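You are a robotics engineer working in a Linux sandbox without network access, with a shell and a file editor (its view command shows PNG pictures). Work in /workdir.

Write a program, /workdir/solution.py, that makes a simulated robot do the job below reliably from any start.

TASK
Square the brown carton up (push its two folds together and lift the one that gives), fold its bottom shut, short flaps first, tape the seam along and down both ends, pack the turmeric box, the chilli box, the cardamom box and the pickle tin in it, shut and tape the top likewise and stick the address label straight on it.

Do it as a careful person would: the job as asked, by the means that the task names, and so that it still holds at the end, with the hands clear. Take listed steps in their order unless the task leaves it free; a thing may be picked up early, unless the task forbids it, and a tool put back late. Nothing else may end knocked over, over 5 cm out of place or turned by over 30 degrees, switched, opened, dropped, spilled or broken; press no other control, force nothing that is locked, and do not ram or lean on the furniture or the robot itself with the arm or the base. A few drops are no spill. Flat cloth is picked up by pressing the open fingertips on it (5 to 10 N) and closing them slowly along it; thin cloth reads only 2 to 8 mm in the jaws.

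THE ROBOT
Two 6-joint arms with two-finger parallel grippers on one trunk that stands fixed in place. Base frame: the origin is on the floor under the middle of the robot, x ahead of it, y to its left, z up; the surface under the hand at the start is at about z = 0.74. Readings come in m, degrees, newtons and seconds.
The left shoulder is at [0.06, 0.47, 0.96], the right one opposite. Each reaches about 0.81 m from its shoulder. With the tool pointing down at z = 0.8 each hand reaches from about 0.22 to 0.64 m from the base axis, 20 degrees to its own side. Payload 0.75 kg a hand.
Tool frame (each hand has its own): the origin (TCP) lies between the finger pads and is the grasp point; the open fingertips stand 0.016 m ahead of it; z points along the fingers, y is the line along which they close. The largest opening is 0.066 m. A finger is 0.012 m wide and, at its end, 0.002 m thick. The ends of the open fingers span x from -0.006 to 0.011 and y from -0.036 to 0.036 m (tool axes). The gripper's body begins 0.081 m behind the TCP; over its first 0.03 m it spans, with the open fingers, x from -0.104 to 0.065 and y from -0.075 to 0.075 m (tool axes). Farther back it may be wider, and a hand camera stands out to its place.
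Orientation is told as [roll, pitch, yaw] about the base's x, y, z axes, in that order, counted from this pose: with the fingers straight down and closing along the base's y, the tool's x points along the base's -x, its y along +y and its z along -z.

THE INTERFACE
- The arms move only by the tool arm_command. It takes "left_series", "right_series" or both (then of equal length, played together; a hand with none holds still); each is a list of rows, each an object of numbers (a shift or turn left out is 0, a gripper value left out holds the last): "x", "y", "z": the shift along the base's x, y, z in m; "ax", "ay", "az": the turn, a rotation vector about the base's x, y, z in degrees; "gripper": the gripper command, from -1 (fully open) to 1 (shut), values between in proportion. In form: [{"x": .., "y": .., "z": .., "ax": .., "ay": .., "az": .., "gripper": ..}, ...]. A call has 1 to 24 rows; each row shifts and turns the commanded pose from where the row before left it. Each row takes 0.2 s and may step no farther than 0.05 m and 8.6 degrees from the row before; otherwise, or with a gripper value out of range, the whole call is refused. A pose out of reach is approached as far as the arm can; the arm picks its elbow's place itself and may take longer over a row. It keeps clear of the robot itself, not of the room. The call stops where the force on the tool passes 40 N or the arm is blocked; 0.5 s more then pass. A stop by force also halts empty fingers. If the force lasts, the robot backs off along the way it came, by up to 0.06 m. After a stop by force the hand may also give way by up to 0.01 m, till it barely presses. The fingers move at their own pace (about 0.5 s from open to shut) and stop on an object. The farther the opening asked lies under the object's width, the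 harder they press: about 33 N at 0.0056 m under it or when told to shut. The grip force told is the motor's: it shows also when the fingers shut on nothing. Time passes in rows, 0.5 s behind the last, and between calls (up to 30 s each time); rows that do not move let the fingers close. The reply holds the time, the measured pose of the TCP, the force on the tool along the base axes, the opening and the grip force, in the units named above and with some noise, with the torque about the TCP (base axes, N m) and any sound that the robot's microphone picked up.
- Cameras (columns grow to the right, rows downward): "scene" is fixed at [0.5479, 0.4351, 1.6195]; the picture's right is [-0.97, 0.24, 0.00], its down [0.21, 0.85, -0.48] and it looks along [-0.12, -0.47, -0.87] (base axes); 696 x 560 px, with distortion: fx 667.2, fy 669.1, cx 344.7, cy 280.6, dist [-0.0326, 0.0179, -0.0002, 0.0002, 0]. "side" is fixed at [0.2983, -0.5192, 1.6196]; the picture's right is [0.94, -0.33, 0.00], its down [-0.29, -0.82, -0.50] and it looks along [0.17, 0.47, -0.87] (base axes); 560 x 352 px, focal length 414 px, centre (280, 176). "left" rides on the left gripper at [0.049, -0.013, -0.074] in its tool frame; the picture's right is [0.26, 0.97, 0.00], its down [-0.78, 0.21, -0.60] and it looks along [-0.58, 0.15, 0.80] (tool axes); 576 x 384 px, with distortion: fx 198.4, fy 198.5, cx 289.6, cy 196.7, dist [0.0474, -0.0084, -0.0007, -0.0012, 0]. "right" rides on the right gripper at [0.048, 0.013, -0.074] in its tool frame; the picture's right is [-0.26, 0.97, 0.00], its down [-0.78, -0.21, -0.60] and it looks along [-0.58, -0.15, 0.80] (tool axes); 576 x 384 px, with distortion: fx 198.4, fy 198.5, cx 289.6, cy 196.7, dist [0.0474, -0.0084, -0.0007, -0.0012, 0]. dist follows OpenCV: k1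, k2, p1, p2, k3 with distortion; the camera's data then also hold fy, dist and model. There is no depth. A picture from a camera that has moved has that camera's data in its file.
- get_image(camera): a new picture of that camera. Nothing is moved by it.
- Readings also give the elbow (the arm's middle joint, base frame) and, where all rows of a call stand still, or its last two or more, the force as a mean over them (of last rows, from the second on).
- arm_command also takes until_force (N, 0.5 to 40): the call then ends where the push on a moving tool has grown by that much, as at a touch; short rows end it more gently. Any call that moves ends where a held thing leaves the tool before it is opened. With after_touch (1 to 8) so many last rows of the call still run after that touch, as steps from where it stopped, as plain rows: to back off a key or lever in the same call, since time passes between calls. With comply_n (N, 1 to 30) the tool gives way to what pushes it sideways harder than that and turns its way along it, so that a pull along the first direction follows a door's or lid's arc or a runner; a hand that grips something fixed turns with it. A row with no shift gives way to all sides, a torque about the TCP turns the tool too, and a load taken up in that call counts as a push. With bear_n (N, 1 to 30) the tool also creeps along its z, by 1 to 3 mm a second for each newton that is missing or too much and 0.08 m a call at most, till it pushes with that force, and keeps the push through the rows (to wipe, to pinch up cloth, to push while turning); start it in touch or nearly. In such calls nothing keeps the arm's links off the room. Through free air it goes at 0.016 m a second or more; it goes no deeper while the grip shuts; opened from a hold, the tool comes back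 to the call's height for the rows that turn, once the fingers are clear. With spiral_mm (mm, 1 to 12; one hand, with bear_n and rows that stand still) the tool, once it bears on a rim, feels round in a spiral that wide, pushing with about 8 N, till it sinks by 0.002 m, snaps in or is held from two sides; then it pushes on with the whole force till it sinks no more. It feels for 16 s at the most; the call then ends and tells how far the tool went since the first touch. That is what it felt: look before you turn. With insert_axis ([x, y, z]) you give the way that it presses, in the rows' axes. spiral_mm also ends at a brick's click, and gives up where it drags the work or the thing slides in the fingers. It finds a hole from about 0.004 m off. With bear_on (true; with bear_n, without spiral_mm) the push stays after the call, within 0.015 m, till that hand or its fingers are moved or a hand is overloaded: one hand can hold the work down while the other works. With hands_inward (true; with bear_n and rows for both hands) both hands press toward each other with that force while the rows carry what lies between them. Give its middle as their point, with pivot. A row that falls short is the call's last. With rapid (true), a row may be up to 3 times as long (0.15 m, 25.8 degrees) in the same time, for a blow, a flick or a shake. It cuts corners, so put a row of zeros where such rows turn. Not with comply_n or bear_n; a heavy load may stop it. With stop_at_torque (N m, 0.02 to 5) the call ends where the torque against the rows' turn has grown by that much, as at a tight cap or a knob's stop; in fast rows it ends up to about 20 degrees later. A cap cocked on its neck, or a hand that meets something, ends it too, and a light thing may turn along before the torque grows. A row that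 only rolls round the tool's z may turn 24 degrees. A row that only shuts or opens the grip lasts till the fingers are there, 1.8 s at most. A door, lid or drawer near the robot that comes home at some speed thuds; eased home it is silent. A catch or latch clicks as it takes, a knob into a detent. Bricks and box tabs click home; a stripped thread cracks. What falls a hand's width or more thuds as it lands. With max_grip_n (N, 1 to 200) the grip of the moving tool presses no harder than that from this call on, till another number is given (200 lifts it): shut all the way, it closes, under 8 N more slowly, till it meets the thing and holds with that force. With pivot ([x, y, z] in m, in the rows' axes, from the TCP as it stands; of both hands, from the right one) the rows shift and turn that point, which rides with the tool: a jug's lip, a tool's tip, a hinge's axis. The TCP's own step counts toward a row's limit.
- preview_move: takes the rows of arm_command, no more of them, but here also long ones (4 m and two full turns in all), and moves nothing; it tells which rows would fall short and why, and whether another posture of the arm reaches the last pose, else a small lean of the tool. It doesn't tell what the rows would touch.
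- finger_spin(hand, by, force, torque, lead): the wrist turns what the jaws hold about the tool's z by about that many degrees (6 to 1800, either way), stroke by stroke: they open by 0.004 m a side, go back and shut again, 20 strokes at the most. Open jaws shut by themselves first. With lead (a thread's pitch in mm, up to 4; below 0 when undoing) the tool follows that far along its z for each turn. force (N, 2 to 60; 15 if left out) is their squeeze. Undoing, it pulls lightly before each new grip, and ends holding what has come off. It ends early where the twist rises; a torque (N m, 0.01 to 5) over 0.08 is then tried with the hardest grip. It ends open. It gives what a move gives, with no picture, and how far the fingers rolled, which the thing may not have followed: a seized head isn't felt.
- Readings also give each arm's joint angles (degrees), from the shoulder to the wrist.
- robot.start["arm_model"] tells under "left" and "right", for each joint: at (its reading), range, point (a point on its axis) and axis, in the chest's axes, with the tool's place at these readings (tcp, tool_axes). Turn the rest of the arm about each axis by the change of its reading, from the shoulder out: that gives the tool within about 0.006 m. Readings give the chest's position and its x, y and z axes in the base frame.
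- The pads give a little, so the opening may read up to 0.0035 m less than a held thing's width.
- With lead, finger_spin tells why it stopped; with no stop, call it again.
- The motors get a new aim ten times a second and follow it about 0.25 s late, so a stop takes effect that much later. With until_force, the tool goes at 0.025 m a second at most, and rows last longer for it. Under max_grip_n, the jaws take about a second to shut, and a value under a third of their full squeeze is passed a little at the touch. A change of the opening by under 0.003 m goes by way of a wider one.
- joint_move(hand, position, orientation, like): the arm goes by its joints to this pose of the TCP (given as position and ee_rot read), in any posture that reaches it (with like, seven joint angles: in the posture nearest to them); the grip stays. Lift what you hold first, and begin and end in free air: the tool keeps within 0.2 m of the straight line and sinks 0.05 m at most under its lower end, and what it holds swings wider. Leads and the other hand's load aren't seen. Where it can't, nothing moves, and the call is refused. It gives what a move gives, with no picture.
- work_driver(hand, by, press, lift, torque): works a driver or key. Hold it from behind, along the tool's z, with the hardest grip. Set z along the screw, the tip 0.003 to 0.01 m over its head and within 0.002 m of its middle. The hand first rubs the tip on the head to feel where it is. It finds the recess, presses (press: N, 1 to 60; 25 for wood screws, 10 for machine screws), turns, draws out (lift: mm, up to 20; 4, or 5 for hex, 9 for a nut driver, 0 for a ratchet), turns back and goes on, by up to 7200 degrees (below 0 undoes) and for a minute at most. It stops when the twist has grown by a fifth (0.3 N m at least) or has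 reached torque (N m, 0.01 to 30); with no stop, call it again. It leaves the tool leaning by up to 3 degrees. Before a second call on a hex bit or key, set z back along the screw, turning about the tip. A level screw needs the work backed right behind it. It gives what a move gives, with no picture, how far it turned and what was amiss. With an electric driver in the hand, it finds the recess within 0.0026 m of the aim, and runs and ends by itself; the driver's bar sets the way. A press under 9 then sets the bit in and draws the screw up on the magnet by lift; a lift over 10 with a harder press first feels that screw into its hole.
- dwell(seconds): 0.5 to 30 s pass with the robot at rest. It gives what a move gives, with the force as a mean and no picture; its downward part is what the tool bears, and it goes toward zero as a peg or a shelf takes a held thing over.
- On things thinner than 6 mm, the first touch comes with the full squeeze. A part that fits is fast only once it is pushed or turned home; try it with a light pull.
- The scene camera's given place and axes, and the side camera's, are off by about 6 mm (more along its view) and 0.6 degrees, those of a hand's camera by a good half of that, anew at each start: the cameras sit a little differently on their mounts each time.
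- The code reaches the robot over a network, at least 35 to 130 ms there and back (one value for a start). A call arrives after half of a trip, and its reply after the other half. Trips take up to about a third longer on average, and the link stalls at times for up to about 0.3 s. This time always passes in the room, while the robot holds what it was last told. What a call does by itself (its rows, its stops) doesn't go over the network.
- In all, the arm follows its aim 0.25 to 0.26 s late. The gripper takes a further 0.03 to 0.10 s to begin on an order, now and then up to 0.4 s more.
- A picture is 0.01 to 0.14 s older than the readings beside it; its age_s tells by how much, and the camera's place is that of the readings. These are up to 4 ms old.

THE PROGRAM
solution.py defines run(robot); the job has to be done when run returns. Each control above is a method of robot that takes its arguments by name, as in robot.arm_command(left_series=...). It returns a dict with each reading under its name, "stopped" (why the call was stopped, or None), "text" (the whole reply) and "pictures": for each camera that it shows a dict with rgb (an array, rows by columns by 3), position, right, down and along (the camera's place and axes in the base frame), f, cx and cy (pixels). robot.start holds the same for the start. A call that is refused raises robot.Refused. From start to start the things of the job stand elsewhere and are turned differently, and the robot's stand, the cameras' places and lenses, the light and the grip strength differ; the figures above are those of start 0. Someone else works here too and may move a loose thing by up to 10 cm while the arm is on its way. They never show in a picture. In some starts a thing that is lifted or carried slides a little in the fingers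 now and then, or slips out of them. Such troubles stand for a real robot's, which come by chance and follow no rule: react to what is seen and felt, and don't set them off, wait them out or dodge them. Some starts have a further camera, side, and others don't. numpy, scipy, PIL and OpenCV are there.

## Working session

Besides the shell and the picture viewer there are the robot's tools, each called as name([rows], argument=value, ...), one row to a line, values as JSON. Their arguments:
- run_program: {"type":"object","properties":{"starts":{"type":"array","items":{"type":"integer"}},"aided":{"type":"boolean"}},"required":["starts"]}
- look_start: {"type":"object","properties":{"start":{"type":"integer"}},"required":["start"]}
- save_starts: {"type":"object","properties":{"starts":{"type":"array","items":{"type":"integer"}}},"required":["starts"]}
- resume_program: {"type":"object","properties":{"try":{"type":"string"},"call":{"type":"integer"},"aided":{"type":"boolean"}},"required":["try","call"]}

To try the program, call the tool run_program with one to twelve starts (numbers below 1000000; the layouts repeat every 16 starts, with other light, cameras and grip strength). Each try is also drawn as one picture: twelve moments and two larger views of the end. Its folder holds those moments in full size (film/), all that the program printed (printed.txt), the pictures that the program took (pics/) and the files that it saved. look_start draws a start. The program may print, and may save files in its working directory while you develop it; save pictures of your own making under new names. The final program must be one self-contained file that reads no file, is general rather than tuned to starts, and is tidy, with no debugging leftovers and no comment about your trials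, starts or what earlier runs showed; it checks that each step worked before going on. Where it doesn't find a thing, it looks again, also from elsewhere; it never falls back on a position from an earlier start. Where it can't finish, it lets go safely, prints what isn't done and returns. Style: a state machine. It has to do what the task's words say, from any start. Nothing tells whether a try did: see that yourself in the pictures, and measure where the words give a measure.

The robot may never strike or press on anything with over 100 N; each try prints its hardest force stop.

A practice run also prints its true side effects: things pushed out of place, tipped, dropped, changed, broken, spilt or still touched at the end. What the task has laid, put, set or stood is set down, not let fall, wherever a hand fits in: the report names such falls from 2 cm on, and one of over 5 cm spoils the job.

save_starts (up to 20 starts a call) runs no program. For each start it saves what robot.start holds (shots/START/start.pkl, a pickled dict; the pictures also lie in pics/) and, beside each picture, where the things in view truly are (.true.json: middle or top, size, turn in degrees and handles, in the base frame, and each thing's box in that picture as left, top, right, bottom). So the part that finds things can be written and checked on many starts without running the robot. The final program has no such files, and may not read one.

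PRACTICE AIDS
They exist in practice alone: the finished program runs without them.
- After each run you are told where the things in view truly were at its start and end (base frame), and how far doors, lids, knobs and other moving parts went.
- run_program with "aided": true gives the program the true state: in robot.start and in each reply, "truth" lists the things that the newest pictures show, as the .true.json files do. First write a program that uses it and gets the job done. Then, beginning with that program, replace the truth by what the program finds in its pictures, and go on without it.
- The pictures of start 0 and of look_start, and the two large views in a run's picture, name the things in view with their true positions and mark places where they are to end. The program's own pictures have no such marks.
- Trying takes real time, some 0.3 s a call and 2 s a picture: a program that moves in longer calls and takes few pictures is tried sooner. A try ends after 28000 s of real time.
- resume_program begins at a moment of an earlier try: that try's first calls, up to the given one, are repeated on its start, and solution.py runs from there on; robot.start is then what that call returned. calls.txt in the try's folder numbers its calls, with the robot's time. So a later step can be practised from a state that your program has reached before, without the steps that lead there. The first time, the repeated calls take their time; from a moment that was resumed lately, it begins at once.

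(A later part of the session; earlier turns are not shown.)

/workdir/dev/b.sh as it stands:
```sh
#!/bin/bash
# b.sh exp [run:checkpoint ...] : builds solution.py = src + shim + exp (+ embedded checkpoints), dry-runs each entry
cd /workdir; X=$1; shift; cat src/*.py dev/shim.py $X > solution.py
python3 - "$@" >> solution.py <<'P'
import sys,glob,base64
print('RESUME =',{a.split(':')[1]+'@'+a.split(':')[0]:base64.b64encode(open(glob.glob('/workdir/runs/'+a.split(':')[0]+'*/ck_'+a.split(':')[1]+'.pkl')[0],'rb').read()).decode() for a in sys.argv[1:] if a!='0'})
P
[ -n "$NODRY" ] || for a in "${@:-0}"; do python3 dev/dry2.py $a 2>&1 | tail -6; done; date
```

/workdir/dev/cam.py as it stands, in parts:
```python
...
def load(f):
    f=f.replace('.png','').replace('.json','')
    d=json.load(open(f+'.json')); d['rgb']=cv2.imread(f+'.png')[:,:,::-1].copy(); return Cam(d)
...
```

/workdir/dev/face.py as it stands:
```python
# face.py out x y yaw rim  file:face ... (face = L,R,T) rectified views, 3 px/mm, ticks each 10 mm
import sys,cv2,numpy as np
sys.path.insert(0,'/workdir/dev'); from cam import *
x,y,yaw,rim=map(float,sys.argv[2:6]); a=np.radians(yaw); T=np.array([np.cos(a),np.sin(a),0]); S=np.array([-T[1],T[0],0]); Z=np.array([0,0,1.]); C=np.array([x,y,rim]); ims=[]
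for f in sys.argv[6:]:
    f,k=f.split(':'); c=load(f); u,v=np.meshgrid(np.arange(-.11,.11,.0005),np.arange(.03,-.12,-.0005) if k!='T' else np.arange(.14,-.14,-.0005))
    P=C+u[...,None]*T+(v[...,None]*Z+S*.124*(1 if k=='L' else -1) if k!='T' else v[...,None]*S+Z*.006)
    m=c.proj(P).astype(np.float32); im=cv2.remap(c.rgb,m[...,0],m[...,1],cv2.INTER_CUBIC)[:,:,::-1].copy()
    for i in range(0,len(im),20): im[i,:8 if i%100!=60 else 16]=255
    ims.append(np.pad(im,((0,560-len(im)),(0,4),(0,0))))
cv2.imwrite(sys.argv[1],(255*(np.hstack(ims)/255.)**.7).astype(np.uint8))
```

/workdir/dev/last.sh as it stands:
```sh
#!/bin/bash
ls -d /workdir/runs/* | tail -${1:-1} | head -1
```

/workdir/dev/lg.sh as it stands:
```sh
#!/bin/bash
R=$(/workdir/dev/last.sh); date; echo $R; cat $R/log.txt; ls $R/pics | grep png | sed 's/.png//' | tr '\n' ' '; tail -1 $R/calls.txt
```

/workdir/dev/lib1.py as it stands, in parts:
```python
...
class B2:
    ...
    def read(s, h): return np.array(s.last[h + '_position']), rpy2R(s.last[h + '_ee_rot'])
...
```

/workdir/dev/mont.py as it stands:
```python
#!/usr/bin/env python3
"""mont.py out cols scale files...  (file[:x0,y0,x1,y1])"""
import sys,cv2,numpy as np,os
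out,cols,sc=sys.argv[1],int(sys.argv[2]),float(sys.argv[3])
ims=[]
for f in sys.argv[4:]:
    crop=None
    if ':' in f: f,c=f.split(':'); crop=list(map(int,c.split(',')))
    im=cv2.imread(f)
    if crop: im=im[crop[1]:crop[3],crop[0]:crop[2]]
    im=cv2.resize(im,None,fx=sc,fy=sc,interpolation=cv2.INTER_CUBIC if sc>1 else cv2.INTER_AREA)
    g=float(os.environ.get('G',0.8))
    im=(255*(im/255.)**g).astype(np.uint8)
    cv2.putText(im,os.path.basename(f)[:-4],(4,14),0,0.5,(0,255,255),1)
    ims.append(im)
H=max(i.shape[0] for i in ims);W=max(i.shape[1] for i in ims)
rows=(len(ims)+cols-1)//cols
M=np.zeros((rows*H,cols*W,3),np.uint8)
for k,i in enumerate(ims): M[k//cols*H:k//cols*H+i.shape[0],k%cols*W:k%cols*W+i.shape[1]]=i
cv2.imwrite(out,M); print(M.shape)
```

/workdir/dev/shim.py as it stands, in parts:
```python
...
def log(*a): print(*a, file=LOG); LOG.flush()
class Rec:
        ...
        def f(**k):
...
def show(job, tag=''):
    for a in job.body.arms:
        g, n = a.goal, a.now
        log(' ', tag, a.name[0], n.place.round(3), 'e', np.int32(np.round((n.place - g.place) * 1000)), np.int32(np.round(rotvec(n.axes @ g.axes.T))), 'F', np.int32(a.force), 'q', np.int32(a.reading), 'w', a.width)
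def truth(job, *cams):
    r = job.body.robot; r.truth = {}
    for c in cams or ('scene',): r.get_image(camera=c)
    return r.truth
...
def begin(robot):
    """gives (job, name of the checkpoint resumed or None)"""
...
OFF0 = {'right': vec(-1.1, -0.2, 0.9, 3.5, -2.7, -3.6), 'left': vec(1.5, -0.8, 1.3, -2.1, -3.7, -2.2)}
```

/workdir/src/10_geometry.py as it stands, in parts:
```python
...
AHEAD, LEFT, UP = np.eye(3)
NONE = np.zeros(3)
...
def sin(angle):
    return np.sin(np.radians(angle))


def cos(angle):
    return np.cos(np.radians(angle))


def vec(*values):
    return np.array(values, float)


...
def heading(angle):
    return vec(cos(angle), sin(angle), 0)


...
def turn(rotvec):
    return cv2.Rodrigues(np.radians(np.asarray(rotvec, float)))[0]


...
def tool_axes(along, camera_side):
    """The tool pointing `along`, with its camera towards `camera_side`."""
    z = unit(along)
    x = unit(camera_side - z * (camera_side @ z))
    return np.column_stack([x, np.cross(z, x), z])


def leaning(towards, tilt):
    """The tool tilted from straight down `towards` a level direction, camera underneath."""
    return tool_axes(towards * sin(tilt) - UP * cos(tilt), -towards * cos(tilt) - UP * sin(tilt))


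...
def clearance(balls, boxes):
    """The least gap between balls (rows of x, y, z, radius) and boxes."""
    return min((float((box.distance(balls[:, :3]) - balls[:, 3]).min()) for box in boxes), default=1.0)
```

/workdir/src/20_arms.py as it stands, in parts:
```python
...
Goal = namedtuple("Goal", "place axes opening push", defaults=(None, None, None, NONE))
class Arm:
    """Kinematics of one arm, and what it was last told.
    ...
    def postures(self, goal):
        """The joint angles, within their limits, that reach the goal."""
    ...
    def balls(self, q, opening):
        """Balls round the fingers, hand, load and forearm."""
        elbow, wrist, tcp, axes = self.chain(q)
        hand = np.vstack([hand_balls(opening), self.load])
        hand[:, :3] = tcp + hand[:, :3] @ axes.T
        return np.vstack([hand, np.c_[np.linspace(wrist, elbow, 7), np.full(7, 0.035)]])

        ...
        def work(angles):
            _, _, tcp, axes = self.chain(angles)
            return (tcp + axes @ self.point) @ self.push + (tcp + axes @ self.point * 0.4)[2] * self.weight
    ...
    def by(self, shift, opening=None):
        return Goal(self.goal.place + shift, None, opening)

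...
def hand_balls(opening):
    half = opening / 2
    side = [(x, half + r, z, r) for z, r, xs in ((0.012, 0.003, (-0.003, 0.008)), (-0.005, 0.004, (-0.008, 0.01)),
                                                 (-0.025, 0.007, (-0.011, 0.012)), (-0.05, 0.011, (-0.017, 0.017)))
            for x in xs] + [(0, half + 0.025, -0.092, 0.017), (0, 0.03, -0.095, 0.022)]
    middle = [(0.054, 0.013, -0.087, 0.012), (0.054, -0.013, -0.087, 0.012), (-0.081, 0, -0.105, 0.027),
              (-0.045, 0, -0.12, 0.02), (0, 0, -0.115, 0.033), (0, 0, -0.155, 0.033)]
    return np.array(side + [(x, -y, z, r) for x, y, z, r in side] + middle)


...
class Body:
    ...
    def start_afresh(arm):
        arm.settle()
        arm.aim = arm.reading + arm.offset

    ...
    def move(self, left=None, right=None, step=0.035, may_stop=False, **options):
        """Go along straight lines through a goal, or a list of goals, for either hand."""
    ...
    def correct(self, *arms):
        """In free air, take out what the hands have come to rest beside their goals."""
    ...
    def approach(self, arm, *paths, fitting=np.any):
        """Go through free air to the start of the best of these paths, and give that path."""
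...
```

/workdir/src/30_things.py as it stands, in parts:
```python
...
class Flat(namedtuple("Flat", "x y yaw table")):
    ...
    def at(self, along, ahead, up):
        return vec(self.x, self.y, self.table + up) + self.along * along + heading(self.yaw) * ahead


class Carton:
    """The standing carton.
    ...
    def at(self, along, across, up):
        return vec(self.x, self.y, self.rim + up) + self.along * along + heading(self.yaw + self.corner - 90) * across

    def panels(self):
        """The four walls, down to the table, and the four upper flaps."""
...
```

View /workdir/v/a.png

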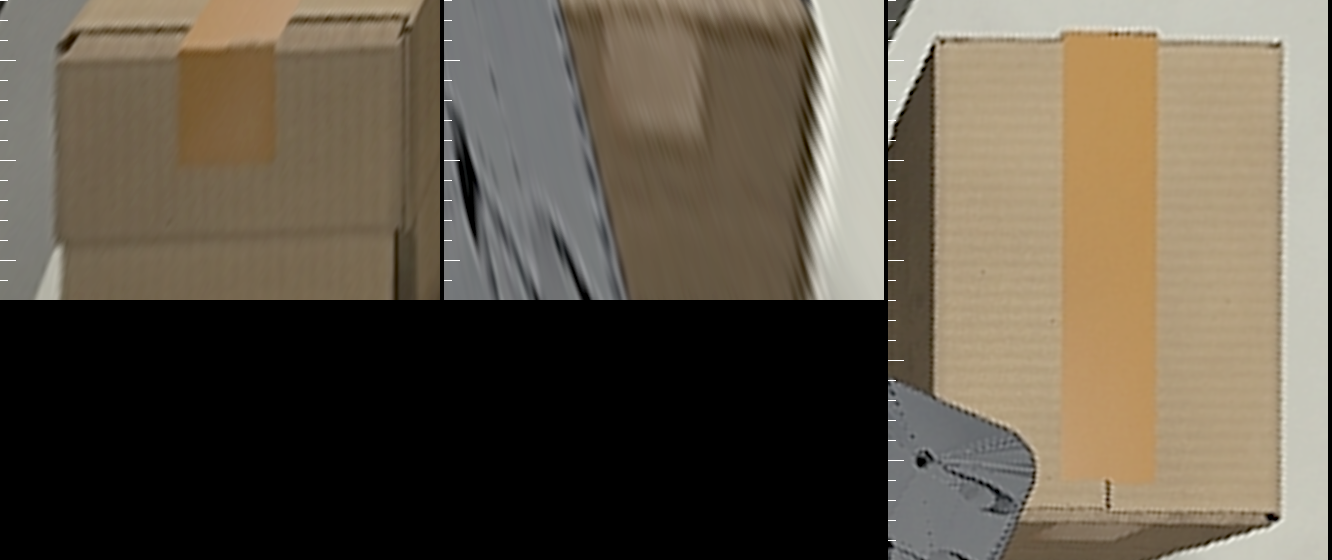

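```bash
cd /workdir
python3 - <<'P'
import json,numpy as np
for s in range(16):
    T={}
    for c in ('scene','side','left','right'):
        try:
            for t in json.load(open(f'shots/{s}/pics/000_{c}.true.json'))['things']: T.setdefault(t['name'],t); T[t['name']][c]=t.get('box')
        except Exception as e: pass
    if s==0: print(T['address label'],T['label feeder'],T['pickle tin'],sep='\n')
    o='%2d'%s
    for n in ('turmeric box','chilli box','cardamom box','pickle tin','address label','brown carton','red tape gun'):
        t=T.get(n)
        o+=' | %s'%('%.2f %5.2f %4d r%.2f'%(t['centre'][0],t['centre'][1],t['yaw'],np.hypot(t['centre'][0]-.06,t['centre'][1]-(.47 if 'gun' not in n else -.47))) if t else '-'*21)
    print(o, T['address label'].get('scene'),T['address label'].get('side'))
P
```

```text
{'name': 'address label', 'centre': [0.566, 0.165, 0.815], 'size': [0.076, 0.114, 0.0], 'yaw': -90.0, 'tilt': 0, 'foot_top_z': [0.814, 0.816], 'box': [230, 373, 330, 450], 'scene': [230, 373, 330, 450], 'side': [275, 70, 314, 100], 'left': [261, 193, 305, 236], 'right': [457, 226, 470, 231]}
{'name': 'label feeder', 'centre': [0.592, 0.165, 0.777], 'size': [0.12, 0.118, 0.075], 'yaw': -90.0, 'tilt': 0, 'foot_top_z': [0.74, 0.815], 'box': [207, 364, 314, 485], 'scene': [207, 364, 314, 485], 'side': [272, 63, 327, 123], 'left': [251, 182, 311, 243], 'right': [463, 227, 480, 238]}
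{'name': 'pickle tin', 'centre': [0.473, 0.26, 0.761], 'size': [0.056, 0.056, 0.042], 'yaw': 174.0, 'tilt': 0, 'foot_top_z': [0.74, 0.782], 'box': [346, 451, 391, 501], 'scene': [346, 451, 391, 501], 'side': [234, 71, 252, 90], 'left': [321, 158, 350, 190], 'right': [477, 115, 541, 151]}
 0 | 0.31  0.11  -90 r0.44 | 0.37  0.23 -142 r0.39 | 0.45  0.10   70 r0.54 | 0.47  0.26  174 r0.46 | 0.57  0.17  -90 r0.59 | 0.45 -0.09  -90 r0.68 | --------------------- [230, 373, 330, 450] [275, 70, 314, 100]
 1 | 0.38  0.23  -31 r0.40 | 0.39  0.07   30 r0.52 | 0.54  0.22  149 r0.54 | 0.38 -0.05  126 r0.61 | 0.58  0.04  -89 r0.67 | 0.46 -0.23  -92 r0.81 | --------------------- [321, 196, 378, 229] [250, 130, 285, 152]
 2 | 0.35 -0.01  166 r0.56 | 0.40  0.15 -157 r0.47 | 0.50  0.02  -80 r0.63 | 0.51  0.21   25 r0.52 | 0.62  0.07  -90 r0.69 | 0.50 -0.18  -90 r0.79 | --------------------- [277, 144, 357, 193] [251, 119, 287, 140]
 3 | 0.32  0.11  -31 r0.44 | 0.38  0.31  -90 r0.35 | 0.41  0.18  -91 r0.45 | 0.62  0.35  -14 r0.57 | 0.54  0.23  -91 r0.54 | 0.51 -0.01  -90 r0.66 | --------------------- [293, 161, 369, 201] [209, 211, 270, 252]
 4 | 0.45  0.02   -6 r0.59 | 0.44  0.16   25 r0.49 | 0.55  0.03  -98 r0.66 | 0.51  0.29  -64 r0.48 | 0.66  0.15  -63 r0.68 | --------------------- | --------------------- [371, 122, 443, 166] [250, 108, 277, 130]
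 5 | 0.41 -0.01   93 r0.60 | 0.36  0.14 -142 r0.44 | 0.50  0.11   18 r0.57 | 0.57  0.20  134 r0.58 | 0.62  0.07  -90 r0.69 | 0.53 -0.22  -98 r0.83 | --------------------- [248, 210, 306, 245] [240, 99, 287, 127]
 6 | 0.38  0.14  131 r0.46 | 0.41  0.30  102 r0.39 | 0.53  0.13   35 r0.58 | 0.51  0.30 -106 r0.48 | 0.60  0.29  -79 r0.57 | 0.46 -0.08  -83 r0.68 | --------------------- [252, 131, 323, 170] [262, 255, 326, 305]
 7 | 0.40  0.24  103 r0.40 | 0.37  0.13   26 r0.46 | 0.40  0.03 -151 r0.56 | 0.56 -0.01 -155 r0.69 | 0.58  0.17 -108 r0.60 | 0.50 -0.21 -101 r0.81 | --------------------- [235, 205, 297, 232] [176, 237, 249, 278]
 8 | 0.33  0.05 -159 r0.50 | 0.32  0.18   78 r0.39 | 0.46 -0.01  115 r0.63 | 0.48  0.16   77 r0.52 | 0.57  0.03 -100 r0.68 | 0.48 -0.21  -96 r0.80 | --------------------- [249, 300, 308, 340] [178, 191, 237, 231]
 9 | 0.33  0.00  -82 r0.54 | 0.37  0.20  -50 r0.41 | 0.46 -0.01  -56 r0.63 | 0.49  0.09  -39 r0.58 | 0.58 -0.01  -93 r0.71 | 0.48 -0.24  -88 r0.82 | --------------------- [306, 153, 384, 200] [212, 223, 280, 274]
10 | 0.32  0.04   47 r0.50 | 0.36  0.29   94 r0.36 | 0.48  0.06  -59 r0.59 | 0.34  0.17 -124 r0.41 | 0.62  0.11 -113 r0.67 | 0.39 -0.17  -80 r0.72 | --------------------- [101, 272, 175, 347] [210, 262, 268, 304]
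11 | 0.28  0.10  -86 r0.43 | 0.47  0.16 -125 r0.51 | 0.47  0.30    8 r0.45 | 0.37  0.32  -64 r0.34 | 0.57  0.17  -90 r0.59 | 0.45 -0.09  -90 r0.68 | --------------------- [169, 271, 272, 327] [227, 95, 283, 119]
12 | 0.34 -0.06  -23 r0.60 | 0.38  0.05  -87 r0.52 | 0.47 -0.07   82 r0.68 | 0.40  0.17   62 r0.45 | 0.57  0.01  -90 r0.68 | 0.45 -0.23  -90 r0.80 | --------------------- [299, 142, 346, 175] [205, 221, 267, 262]
13 | 0.35  0.12    4 r0.45 | 0.38  0.25   23 r0.38 | 0.47  0.05 -159 r0.59 | 0.55  0.30  117 r0.52 | 0.58  0.14  -82 r0.62 | 0.46 -0.13  -91 r0.72 | --------------------- [327, 137, 403, 173] [221, 209, 280, 254]
14 | 0.37  0.03   98 r0.54 | 0.34  0.16 -138 r0.42 | 0.48  0.09  -82 r0.57 | 0.52  0.22 -166 r0.53 | 0.62  0.06 -119 r0.70 | 0.45 -0.20  -75 r0.78 | --------------------- [327, 184, 385, 214] [285, 154, 309, 164]
15 | 0.38  0.07   25 r0.51 | 0.39  0.24 -168 r0.40 | 0.56  0.11   73 r0.61 | 0.50  0.28  -88 r0.48 | 0.59  0.25  -94 r0.58 | 0.40 -0.12  -78 r0.69 | --------------------- [151, 359, 241, 419] [201, 208, 237, 231]
```

```bash
cd /workdir && G=0.9 python3 dev/mont.py v/a.png 3 3.4 shots/0/pics/000_scene.png:190,350,350,500 shots/10/pics/000_scene.png:50,240,210,390 shots/11/pics/000_scene.png:130,240,290,390 shots/7/pics/000_side.png:130,190,290,340 shots/6/pics/000_side.png:210,210,370,360 shots/13/pics/000_scene.png:290,100,450,250; ls runs/004_start0/pics | grep left.png | tr '\n' ' '; ls runs/003*/pics runs/002*/pics | grep png | tr '\n' ' '
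```

```text
(1020, 1632, 3)
000_left.png 044_left.png 047_left.png 049_left.png 052_left.png 054_left.png 056_left.png 059_left.png 061_left.png 063_left.png 066_left.png 068_left.png 070_left.png 073_left.png 075_left.png 077_left.png 080_left.png 000_left.png 000_right.png 000_scene.png 000_side.png 005_right.png 006_scene.png 007_side.png 009_right.png 011_right.png 015_right.png 016_scene.png 017_side.png 000_left.png 000_right.png 000_scene.png 000_side.png 005_scene.png 006_left.png 007_right.png 009_scene.png 010_left.png 011_right.png 013_scene.png 014_left.png 015_right.png 017_scene.png 019_scene.png 021_scene.png 023_scene.png 024_side.png 025_left.png 026_right.png 
```

View /workdir/v/a.png

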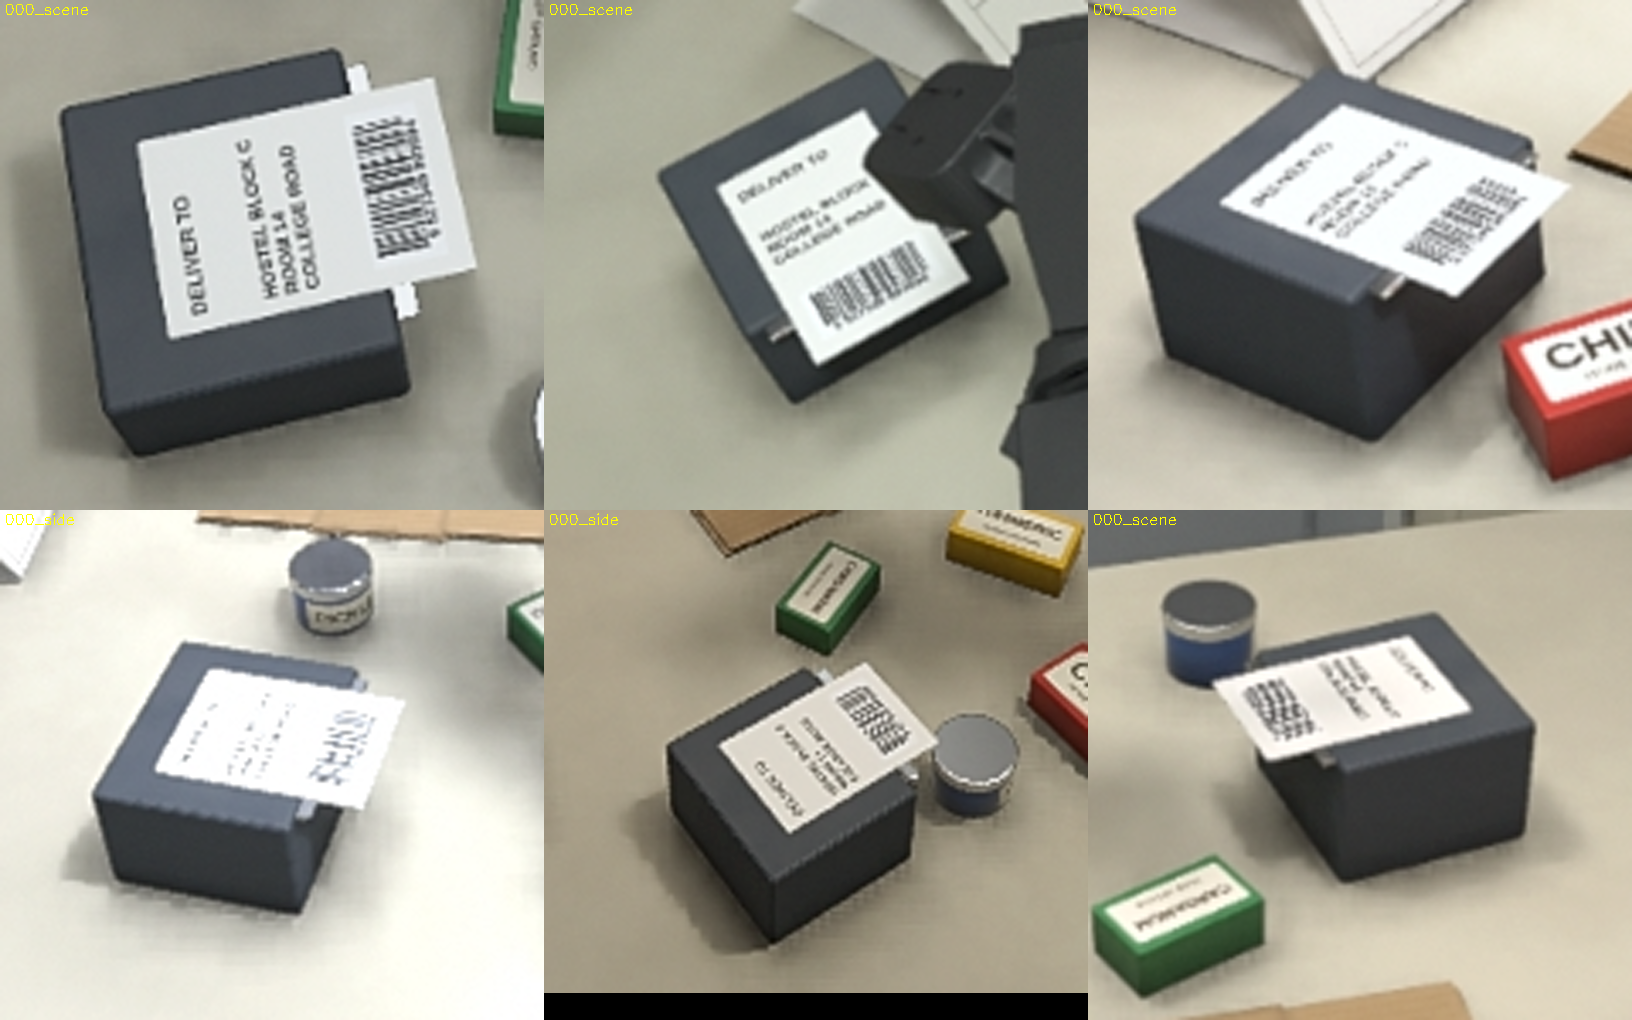

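```bash
cd /workdir && cat > dev/x5.py <<'P'
def lab(j,tag,*cams):
    th=truth(j,*cams); t=th.get('address label'); f=th.get('label feeder')
    log('*',tag,j.body.robot.n,t and {k:v for k,v in t.items() if k not in('name','box')},f and f['centre']); show(j)
def run(robot):
    j,ck=begin(robot); b=j.body; L=j.left
    for a in b.arms: a.offset=OFF0[a.name]; b.start_afresh(a)
    def pinch(p,d,a,o=None,side=1): return Goal(vec(*p),tool_axes(heading(d)*cos(a)-UP*sin(a),heading(d+90*side)),o)
    P=[[pinch((.47,.165,.83),0,15,.03,s),pinch((.523,.165,.815),0,15,None,s),pinch((.46,.165,.86),0,0,None,s),pinch((.42,-.05,.86),-60,30,None,s),pinch((.42,-.06,.75),-60,45,None,s)] for s in (1,-1)]
    p=b.approach(L,*P)
    b.approach(j.right,[Goal(vec(.5,-.2,.86),leaning(heading(90),45),.06)])
    b.move(left=p[1],step=.008); b.correct(L); lab(j,'at','scene','left')
    b.move(left=Goal(opening=0)); lab(j,'shut','left')
    b.move(left=L.by(vec(-.015,0,.01)),step=.004); lab(j,'pull','scene','left')
    b.move(left=p[2],step=.006); lab(j,'off','scene','left')
    b.move(left=p[3],step=.02); lab(j,'carried','scene','left','right')
    b.move(left=Goal(vec(.42,-.06,.84),p[4].axes),step=.006); lab(j,'tilted','right')
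    b.move(left=Goal(vec(.41,-.043,.80)),step=.006); lab(j,'low','right')
    b.move(left=Goal(vec(.40,-.026,.757)),step=.006); lab(j,'lower','right','left')
    b.move(left=Goal(opening=.012)); lab(j,'open','right')
    b.move(left=L.by(heading(120)*.03),step=.004); lab(j,'out','right','scene')
    b.move(left=L.by(heading(120)*.03+UP*.06),step=.01); lab(j,'away','right','scene','left')
P
dev/b.sh dev/x5.py
```

```text
dry ok, t 47.0
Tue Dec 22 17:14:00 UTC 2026
```

run_program(starts=[0], aided=true)

```text
start 0: the program ran to its end; ended at 43 s after 39 calls; force stops 0; side effects: none; picture: runs/046_start0/film.png
truly, at the start (base frame, m): brown carton middle [0.446, -0.085, 0.742], turned -90.0 degrees; turmeric box middle [0.313, 0.108, 0.757], turned -90.0 degrees; brown carton inside top [0.401, -0.085, 0.828], turned -90.0 degrees; chilli box middle [0.371, 0.229, 0.757], turned -142.0 degrees; cardamom box middle [0.453, 0.101, 0.755], turned 70.0 degrees; pickle tin middle [0.473, 0.26, 0.761], turned 174.0 degrees; address label middle [0.566, 0.165, 0.815], turned -90.0 degrees; brown carton left bottom flap middle [0.356, -0.05, 0.749], turned to 0.0 degrees (shut 90.0, open 0.0); brown carton front bottom flap middle [0.352, -0.085, 0.742], turned to 0.0 degrees (shut 90.0, open 0.0); brown carton left wall middle [0.446, -0.05, 0.749], turned to 2.0 degrees (shut 90.0, open 0.0); brown carton back bottom flap middle [0.352, -0.255, 0.752], turned to 0.0 degrees (shut 90.0, open 0.0); brown carton back wall middle [0.446, -0.255, 0.752], turned to 178.0 degrees (shut 90.0, open 0.0); brown carton left top flap middle [0.536, -0.05, 0.749], turned to 0.0 degrees (shut 90.0, open 0.0); brown carton front top flap middle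 [0.54, -0.085, 0.742], turned to 0.0 degrees (shut 90.0, open 0.0); brown carton back top flap middle [0.54, -0.255, 0.752], turned to 0.0 degrees (shut 90.0, open 0.0); label feeder middle [0.592, 0.165, 0.777], turned -90.0 degrees
truly, at the end (base frame, m): brown carton middle [0.413, -0.027, 0.742], turned -88.0 degrees; turmeric box middle [0.3, 0.131, 0.757], turned -89.0 degrees; brown carton inside top [0.368, -0.029, 0.828], turned -88.0 degrees; chilli box middle [0.371, 0.229, 0.757], turned -142.0 degrees; cardamom box middle [0.443, 0.138, 0.755], turned 63.0 degrees; pickle tin middle [0.473, 0.26, 0.761], turned 174.0 degrees; address label middle [0.396, -0.008, 0.751], turned -147.0 degrees; brown carton left wall middle [0.411, 0.008, 0.749], turned to 2.0 degrees (shut 90.0, open 0.0); brown carton left bottom flap middle [0.321, 0.004, 0.749], turned to 0.0 degrees (shut 90.0, open 0.0); brown carton front bottom flap middle [0.319, -0.031, 0.742], turned to 0.2 degrees (shut 90.0, open 0.0); brown carton back top flap middle [0.514, -0.193, 0.752], turned to 0.0 degrees (shut 90.0, open 0.0); brown carton back wall middle [0.42, -0.197, 0.752], turned to 178.0 degrees (shut 90.0, open 0.0); brown carton left top flap middle [0.501, 0.012, 0.749], turned to 0.0 degrees (shut 90.0, open 0.0); brown carton front top flap middle [0.506, -0.023, 0.742], turned to 0.0 degrees (shut 90.0, open 0.0); brown carton back bottom flap middle [0.326, -0.201, 0.752], turned to 0.0 degrees (shut 90.0, open 0.0); label feeder middle [0.592, 0.165, 0.777], turned -90.0 degrees
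truly, parts that move: brown carton left bottom flap turns from 90 (shut) to 0 (open) degrees: 0 at the start, 0 to 0 on the way, 0 at the end; brown carton front bottom flap turns from 90 (shut) to 0 (open) degrees: 0 at the start, 0 to 0.2 on the way, 0.2 at the end; brown carton left wall turns from 90 (shut) to 0 (open) degrees: 2 at the start, 2 to 2 on the way, 2 at the end; brown carton back bottom flap turns from 90 (shut) to 0 (open) degrees: 0 at the start, 0 to 0 on the way, 0 at the end; brown carton back wall turns from 90 (shut) to 0 (open) degrees: 178 at the start, 178 to 178 on the way, 178 at the end; brown carton left top flap turns from 90 (shut) to 0 (open) degrees: 0 at the start, 0 to 0 on the way, 0 at the end; brown carton front top flap turns from 90 (shut) to 0 (open) degrees: 0 at the start, 0 to 0 on the way, 0 at the end; brown carton back top flap turns from 90 (shut) to 0 (open) degrees: 0 at the start, 0 to 0 on the way, 0 at the end
```

```bash
cd /workdir && dev/lg.sh | grep -v '^   r' | cut -c1-400
```

```text
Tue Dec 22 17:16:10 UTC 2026
/workdir/runs/046_start0
  jm [ 37   8   0 111  48  -9 -80] [ 37   8   0 111  49  -8 -80] 1.2
* at 11 {'centre': [0.566, 0.165, 0.815], 'size': [0.076, 0.114, 0.0], 'yaw': -90.0, 'tilt': 0, 'foot_top_z': [0.814, 0.816]} [0.592, 0.165, 0.777]
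   l [0.524 0.164 0.818] e [ 1 -1  3] [0 0 0] F [ 0 -1  3] q [  48   45  105   62  -54 -113] w 0.0299
* shut 13 {'centre': [0.566, 0.165, 0.819], 'size': [0.076, 0.114, 0.0], 'yaw': -90.0, 'tilt': 0, 'foot_top_z': [0.815, 0.824]} [0.592, 0.165, 0.777]
   l [0.525 0.165 0.823] e [2 0 8] [ 0 -1  0] F [-4  2  6] q [  48   44  105   62  -55 -114] w 0.0002
* pull 16 {'centre': [0.551, 0.168, 0.821], 'size': [0.076, 0.114, 0.0], 'yaw': -90.0, 'tilt': 3, 'foot_top_z': [0.815, 0.827]} [0.592, 0.165, 0.777]
   l [0.51  0.168 0.826] e [2 3 1] [0 0 0] F [ 5 -4 -7] q [  50   42  108   64  -55 -114] w 0.0001
* off 19 {'centre': [0.502, 0.167, 0.844], 'size': [0.076, 0.114, 0.0], 'yaw': -90.0, 'tilt': 17, 'foot_top_z': [0.831, 0.857]} [0.592, 0.165, 0.777]
   l [0.462 0.167 0.86 ] e [2 2 0] [1 0 0] F [ 1 -1  1] q [  57   43  114   62  -75 -106] w 0.0001
* carried 23 {'centre': [0.441, -0.076, 0.823], 'size': [0.076, 0.114, 0.0], 'yaw': -149.0, 'tilt': 43, 'foot_top_z': [0.786, 0.86]} [0.592, 0.165, 0.777]
   l [ 0.42  -0.048  0.854] e [ 0  2 -6] [0 1 0] F [-4  6  2] q [ 51  37  95 -25  -9 -63] w 0.0001
* tilted 25 {'centre': [0.434, -0.085, 0.8], 'size': [0.076, 0.114, 0.0], 'yaw': -150.0, 'tilt': 55, 'foot_top_z': [0.754, 0.846]} [0.592, 0.165, 0.777]
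   l [ 0.421 -0.056  0.833] e [ 1  4 -7] [0 1 1] F [-6  7  1] q [  52   40   82 -157   -9   69] w 0.0001
* low 27 {'centre': [0.434, -0.077, 0.779], 'size': [0.076, 0.114, 0.0], 'yaw': -149.0, 'tilt': 26, 'foot_top_z': [0.752, 0.805]} [0.592, 0.165, 0.777]
   l [ 0.409 -0.04   0.795] e [-1  3 -5] [0 1 0] F [0 0 1] q [  52   41   88 -136   -3   48] w 0.0001
* lower 30 {'centre': [0.43, -0.063, 0.764], 'size': [0.076, 0.114, 0.0], 'yaw': -148.0, 'tilt': 2, 'foot_top_z': [0.75, 0.778]} [0.592, 0.165, 0.777]
   l [ 0.403 -0.023  0.767] e [ 3  3 10] [2 2 1] F [-2  4 12] q [  52   43   92 -110   -1   21] w 0.0003
* open 32 {'centre': [0.427, -0.059, 0.756], 'size': [0.076, 0.114, 0.0], 'yaw': -148.0, 'tilt': 2, 'foot_top_z': [0.75, 0.763]} [0.592, 0.165, 0.777]
   l [ 0.399 -0.018  0.756] e [-1  8 -1] [2 3 0] F [ 0  2 10] q [  52   44   92 -103   -1   14] w 0.012
* out 35 {'centre': [0.414, -0.036, 0.76], 'size': [0.076, 0.114, 0.0], 'yaw': -147.0, 'tilt': 2, 'foot_top_z': [0.75, 0.77]} [0.592, 0.165, 0.777]
   l [ 0.387 -0.001  0.766] e [ 2 -1  9] [-1  0  0] F [ 3 -7 -1] q [ 52  40 101 -29  -5 -59] w 0.012
* away 39 {'centre': [0.396, -0.008, 0.751], 'size': [0.076, 0.114, 0.0], 'yaw': -147.0, 'tilt': 2, 'foot_top_z': [0.749, 0.754]} [0.592, 0.165, 0.777]
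   l [0.37  0.029 0.817] e [0 3 0] [0 1 1] F [ 4 -6 -6] q [ 51  28 110 -55  -2 -34] w 0.012
000_left 000_right 000_scene 000_side 012_scene 013_left 015_left 017_scene 018_left 020_scene 021_left 023_scene 024_left 025_right 027_right 030_right 032_right 033_left 035_right 038_right 039_scene 041_right 042_scene 043_left 39 43.0 s get_image
```

```bash
cd /workdir && R=runs/046_start0/pics; C=:200,110,380,230; python3 dev/mont.py v/a.png 4 2.3 $R/025_right.png$C $R/027_right.png$C $R/030_right.png$C $R/032_right.png$C $R/035_right.png$C $R/038_right.png$C $R/041_right.png$C; python3 dev/mont.py v/b.png 4 .72 $R/013_left.png $R/021_left.png $R/033_left.png $R/043_left.png; python3 -c "
import cv2,numpy as np
a,b=cv2.imread('v/a.png'),cv2.imread('v/b.png'); w=min(a.shape[1],b.shape[1]); cv2.imwrite('v/a.png',np.vstack([a[:,:w],b[:,:w]]))"
```

```text
(552, 1656, 3)
(276, 1660, 3)
```

View /workdir/v/a.png

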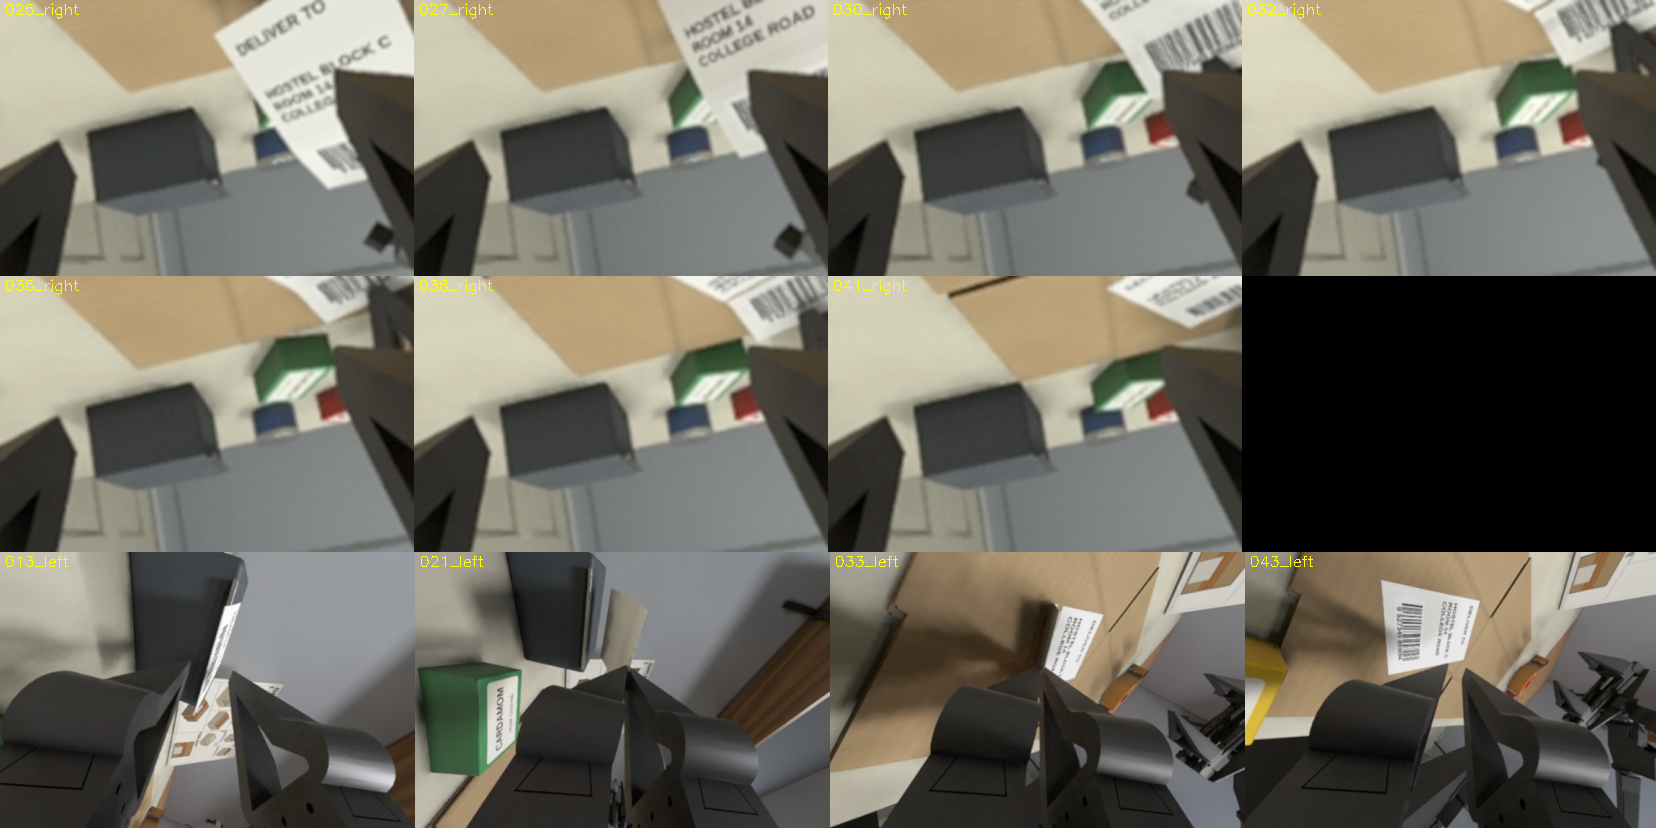

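```bash
cd /workdir
python3 - <<'P'
s=open('src/20_arms.py').read()
s=s.replace("(0, half + 0.025, -0.092, 0.017)","(0, 0.058, -0.095, 0.017)")
open('src/20_arms.py','w').write(s)
P
cat dev/S.py; cat > dev/f5.py <<'P'
exec(open('/workdir/dev/S.py').read())
a=Arm('right'); a.point=NONE
for cx,cy,yaw in ((.44,-.23,0),(.42,-.22,0),(.42,-.22,-12)):
  c=Carton(cx,cy,yaw,.74,True); B=c.panels(); print(cx,cy,yaw)
  for ss,t in (((.042,.057),.04),((.042,.057),-.04),((-.025,-.01),.04),((-.025,-.01),-.04)):
    res=[]
    for tilt in range(0,40,4):
        for aside in range(8,30,2):
            R=turn(-c.along*aside*np.sign(t))@leaning(c.along,tilt); m=1
            for s,h in ((ss[1],0),(ss[0],0),(ss[0],.03),(ss[0],.06),(ss[0],.1),(ss[0],.2)):
                qs=[q for q in a.postures(Goal(c.at(s,t,-.092+.028+h),R)) if q[4]>0]
                m=min(m,clearance(a.balls(qs[0],.06)[[8,9]+list(range(18,33))],B)) if qs else -1
            res.append((round(m,4),tilt,aside,np.int32(qs[0]) if qs else None))
    res.sort(key=lambda r:-r[0]); print(ss,t,[r[:3] for r in res[:6]],res[0][3], (turn(-c.along*20*np.sign(t))@-UP)@c.across)
P
python3 dev/f5.py
```

```text
import os,sys,types,glob
os.makedirs('/tmp/dry',exist_ok=True); _c=os.getcwd(); os.chdir('/tmp/dry')
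for _f in sorted(glob.glob('/workdir/src/*.py'))+['/workdir/dev/shim.py']: exec(compile(open(_f).read(),_f,'exec'),globals())
os.chdir(_c)
0.44 -0.23 0
(0.042, 0.057) 0.04 [(0.0129, 28, 26), (0.0114, 32, 26), (0.0096, 36, 26), (0.0094, 28, 24), (0.008, 32, 24), (0.0076, 28, 28)] [ 28  10 101  23  35 -82] 0.3420201433256687
(0.042, 0.057) -0.04 [(0.0129, 28, 26), (0.0114, 32, 26), (0.0107, 32, 28), (0.0098, 36, 26), (0.0098, 36, 28), (0.0094, 28, 24)] [ 24  22  83  36  86 -65] -0.3420201433256687
(-0.025, -0.01) 0.04 [(0.0139, 0, 24), (0.0138, 4, 24), (0.0135, 8, 24), (0.0123, 12, 24), (0.0111, 0, 26), (0.011, 4, 26)] [ 32  10  95 -15  53 -50] 0.3420201433256687
(-0.025, -0.01) -0.04 [(0.0139, 0, 24), (0.0138, 4, 24), (0.0135, 8, 24), (0.0123, 12, 24), (0.0111, 0, 26), (0.011, 4, 26)] [ 27  24  75  10 101 -62] -0.3420201433256687
0.42 -0.22 0
(0.042, 0.057) 0.04 [(0.0129, 28, 26), (0.0114, 32, 26), (0.0094, 28, 24), (0.008, 32, 24), (0.0065, 36, 24), (0.0059, 28, 22)] [ 31   8 104  20  33 -79] 0.3420201433256687
(0.042, 0.057) -0.04 [(0.0129, 28, 26), (0.0114, 32, 26), (0.0107, 32, 28), (0.0099, 36, 28), (0.0098, 36, 26), (0.0094, 28, 24)] [ 26  19  87  36  84 -64] -0.3420201433256687
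(-0.025, -0.01) 0.04 [(0.0139, 0, 24), (0.0138, 4, 24), (0.0135, 8, 24), (0.0123, 12, 24), (0.0111, 0, 26), (0.011, 4, 26)] [ 35   8  98 -16  53 -47] 0.3420201433256687
(-0.025, -0.01) -0.04 [(0.0139, 0, 24), (0.0138, 4, 24), (0.0135, 8, 24), (0.0123, 12, 24), (0.0111, 0, 26), (0.011, 4, 26)] [ 29  21  79  11  99 -60] -0.3420201433256687
0.42 -0.22 -12
(0.042, 0.057) 0.04 [(0.0094, 28, 24), (0.0059, 28, 22), (0.005, 24, 22), (0.005, 24, 24), (0.005, 24, 26), (0.005, 24, 28)] [ 32   8 103   8  32 -56] 0.34202014332566866
(0.042, 0.057) -0.04 [(0.0129, 28, 26), (0.0114, 32, 26), (0.0107, 32, 28), (0.0098, 36, 26), (0.0094, 28, 24), (0.0081, 36, 28)] [ 26  17  91  38  76 -56] -0.34202014332566866
(-0.025, -0.01) 0.04 [(0.0139, 0, 24), (0.0138, 4, 24), (0.0135, 8, 24), (0.0123, 12, 24), (0.0111, 0, 26), (0.011, 4, 26)] [ 36   8  98 -21  58 -32] 0.34202014332566866
(-0.025, -0.01) -0.04 [(0.0139, 0, 24), (0.0138, 4, 24), (0.0135, 8, 24), (0.0123, 12, 24), (0.0111, 0, 26), (0.011, 4, 26)] [ 28  19  82  15  96 -50] -0.34202014332566866
```

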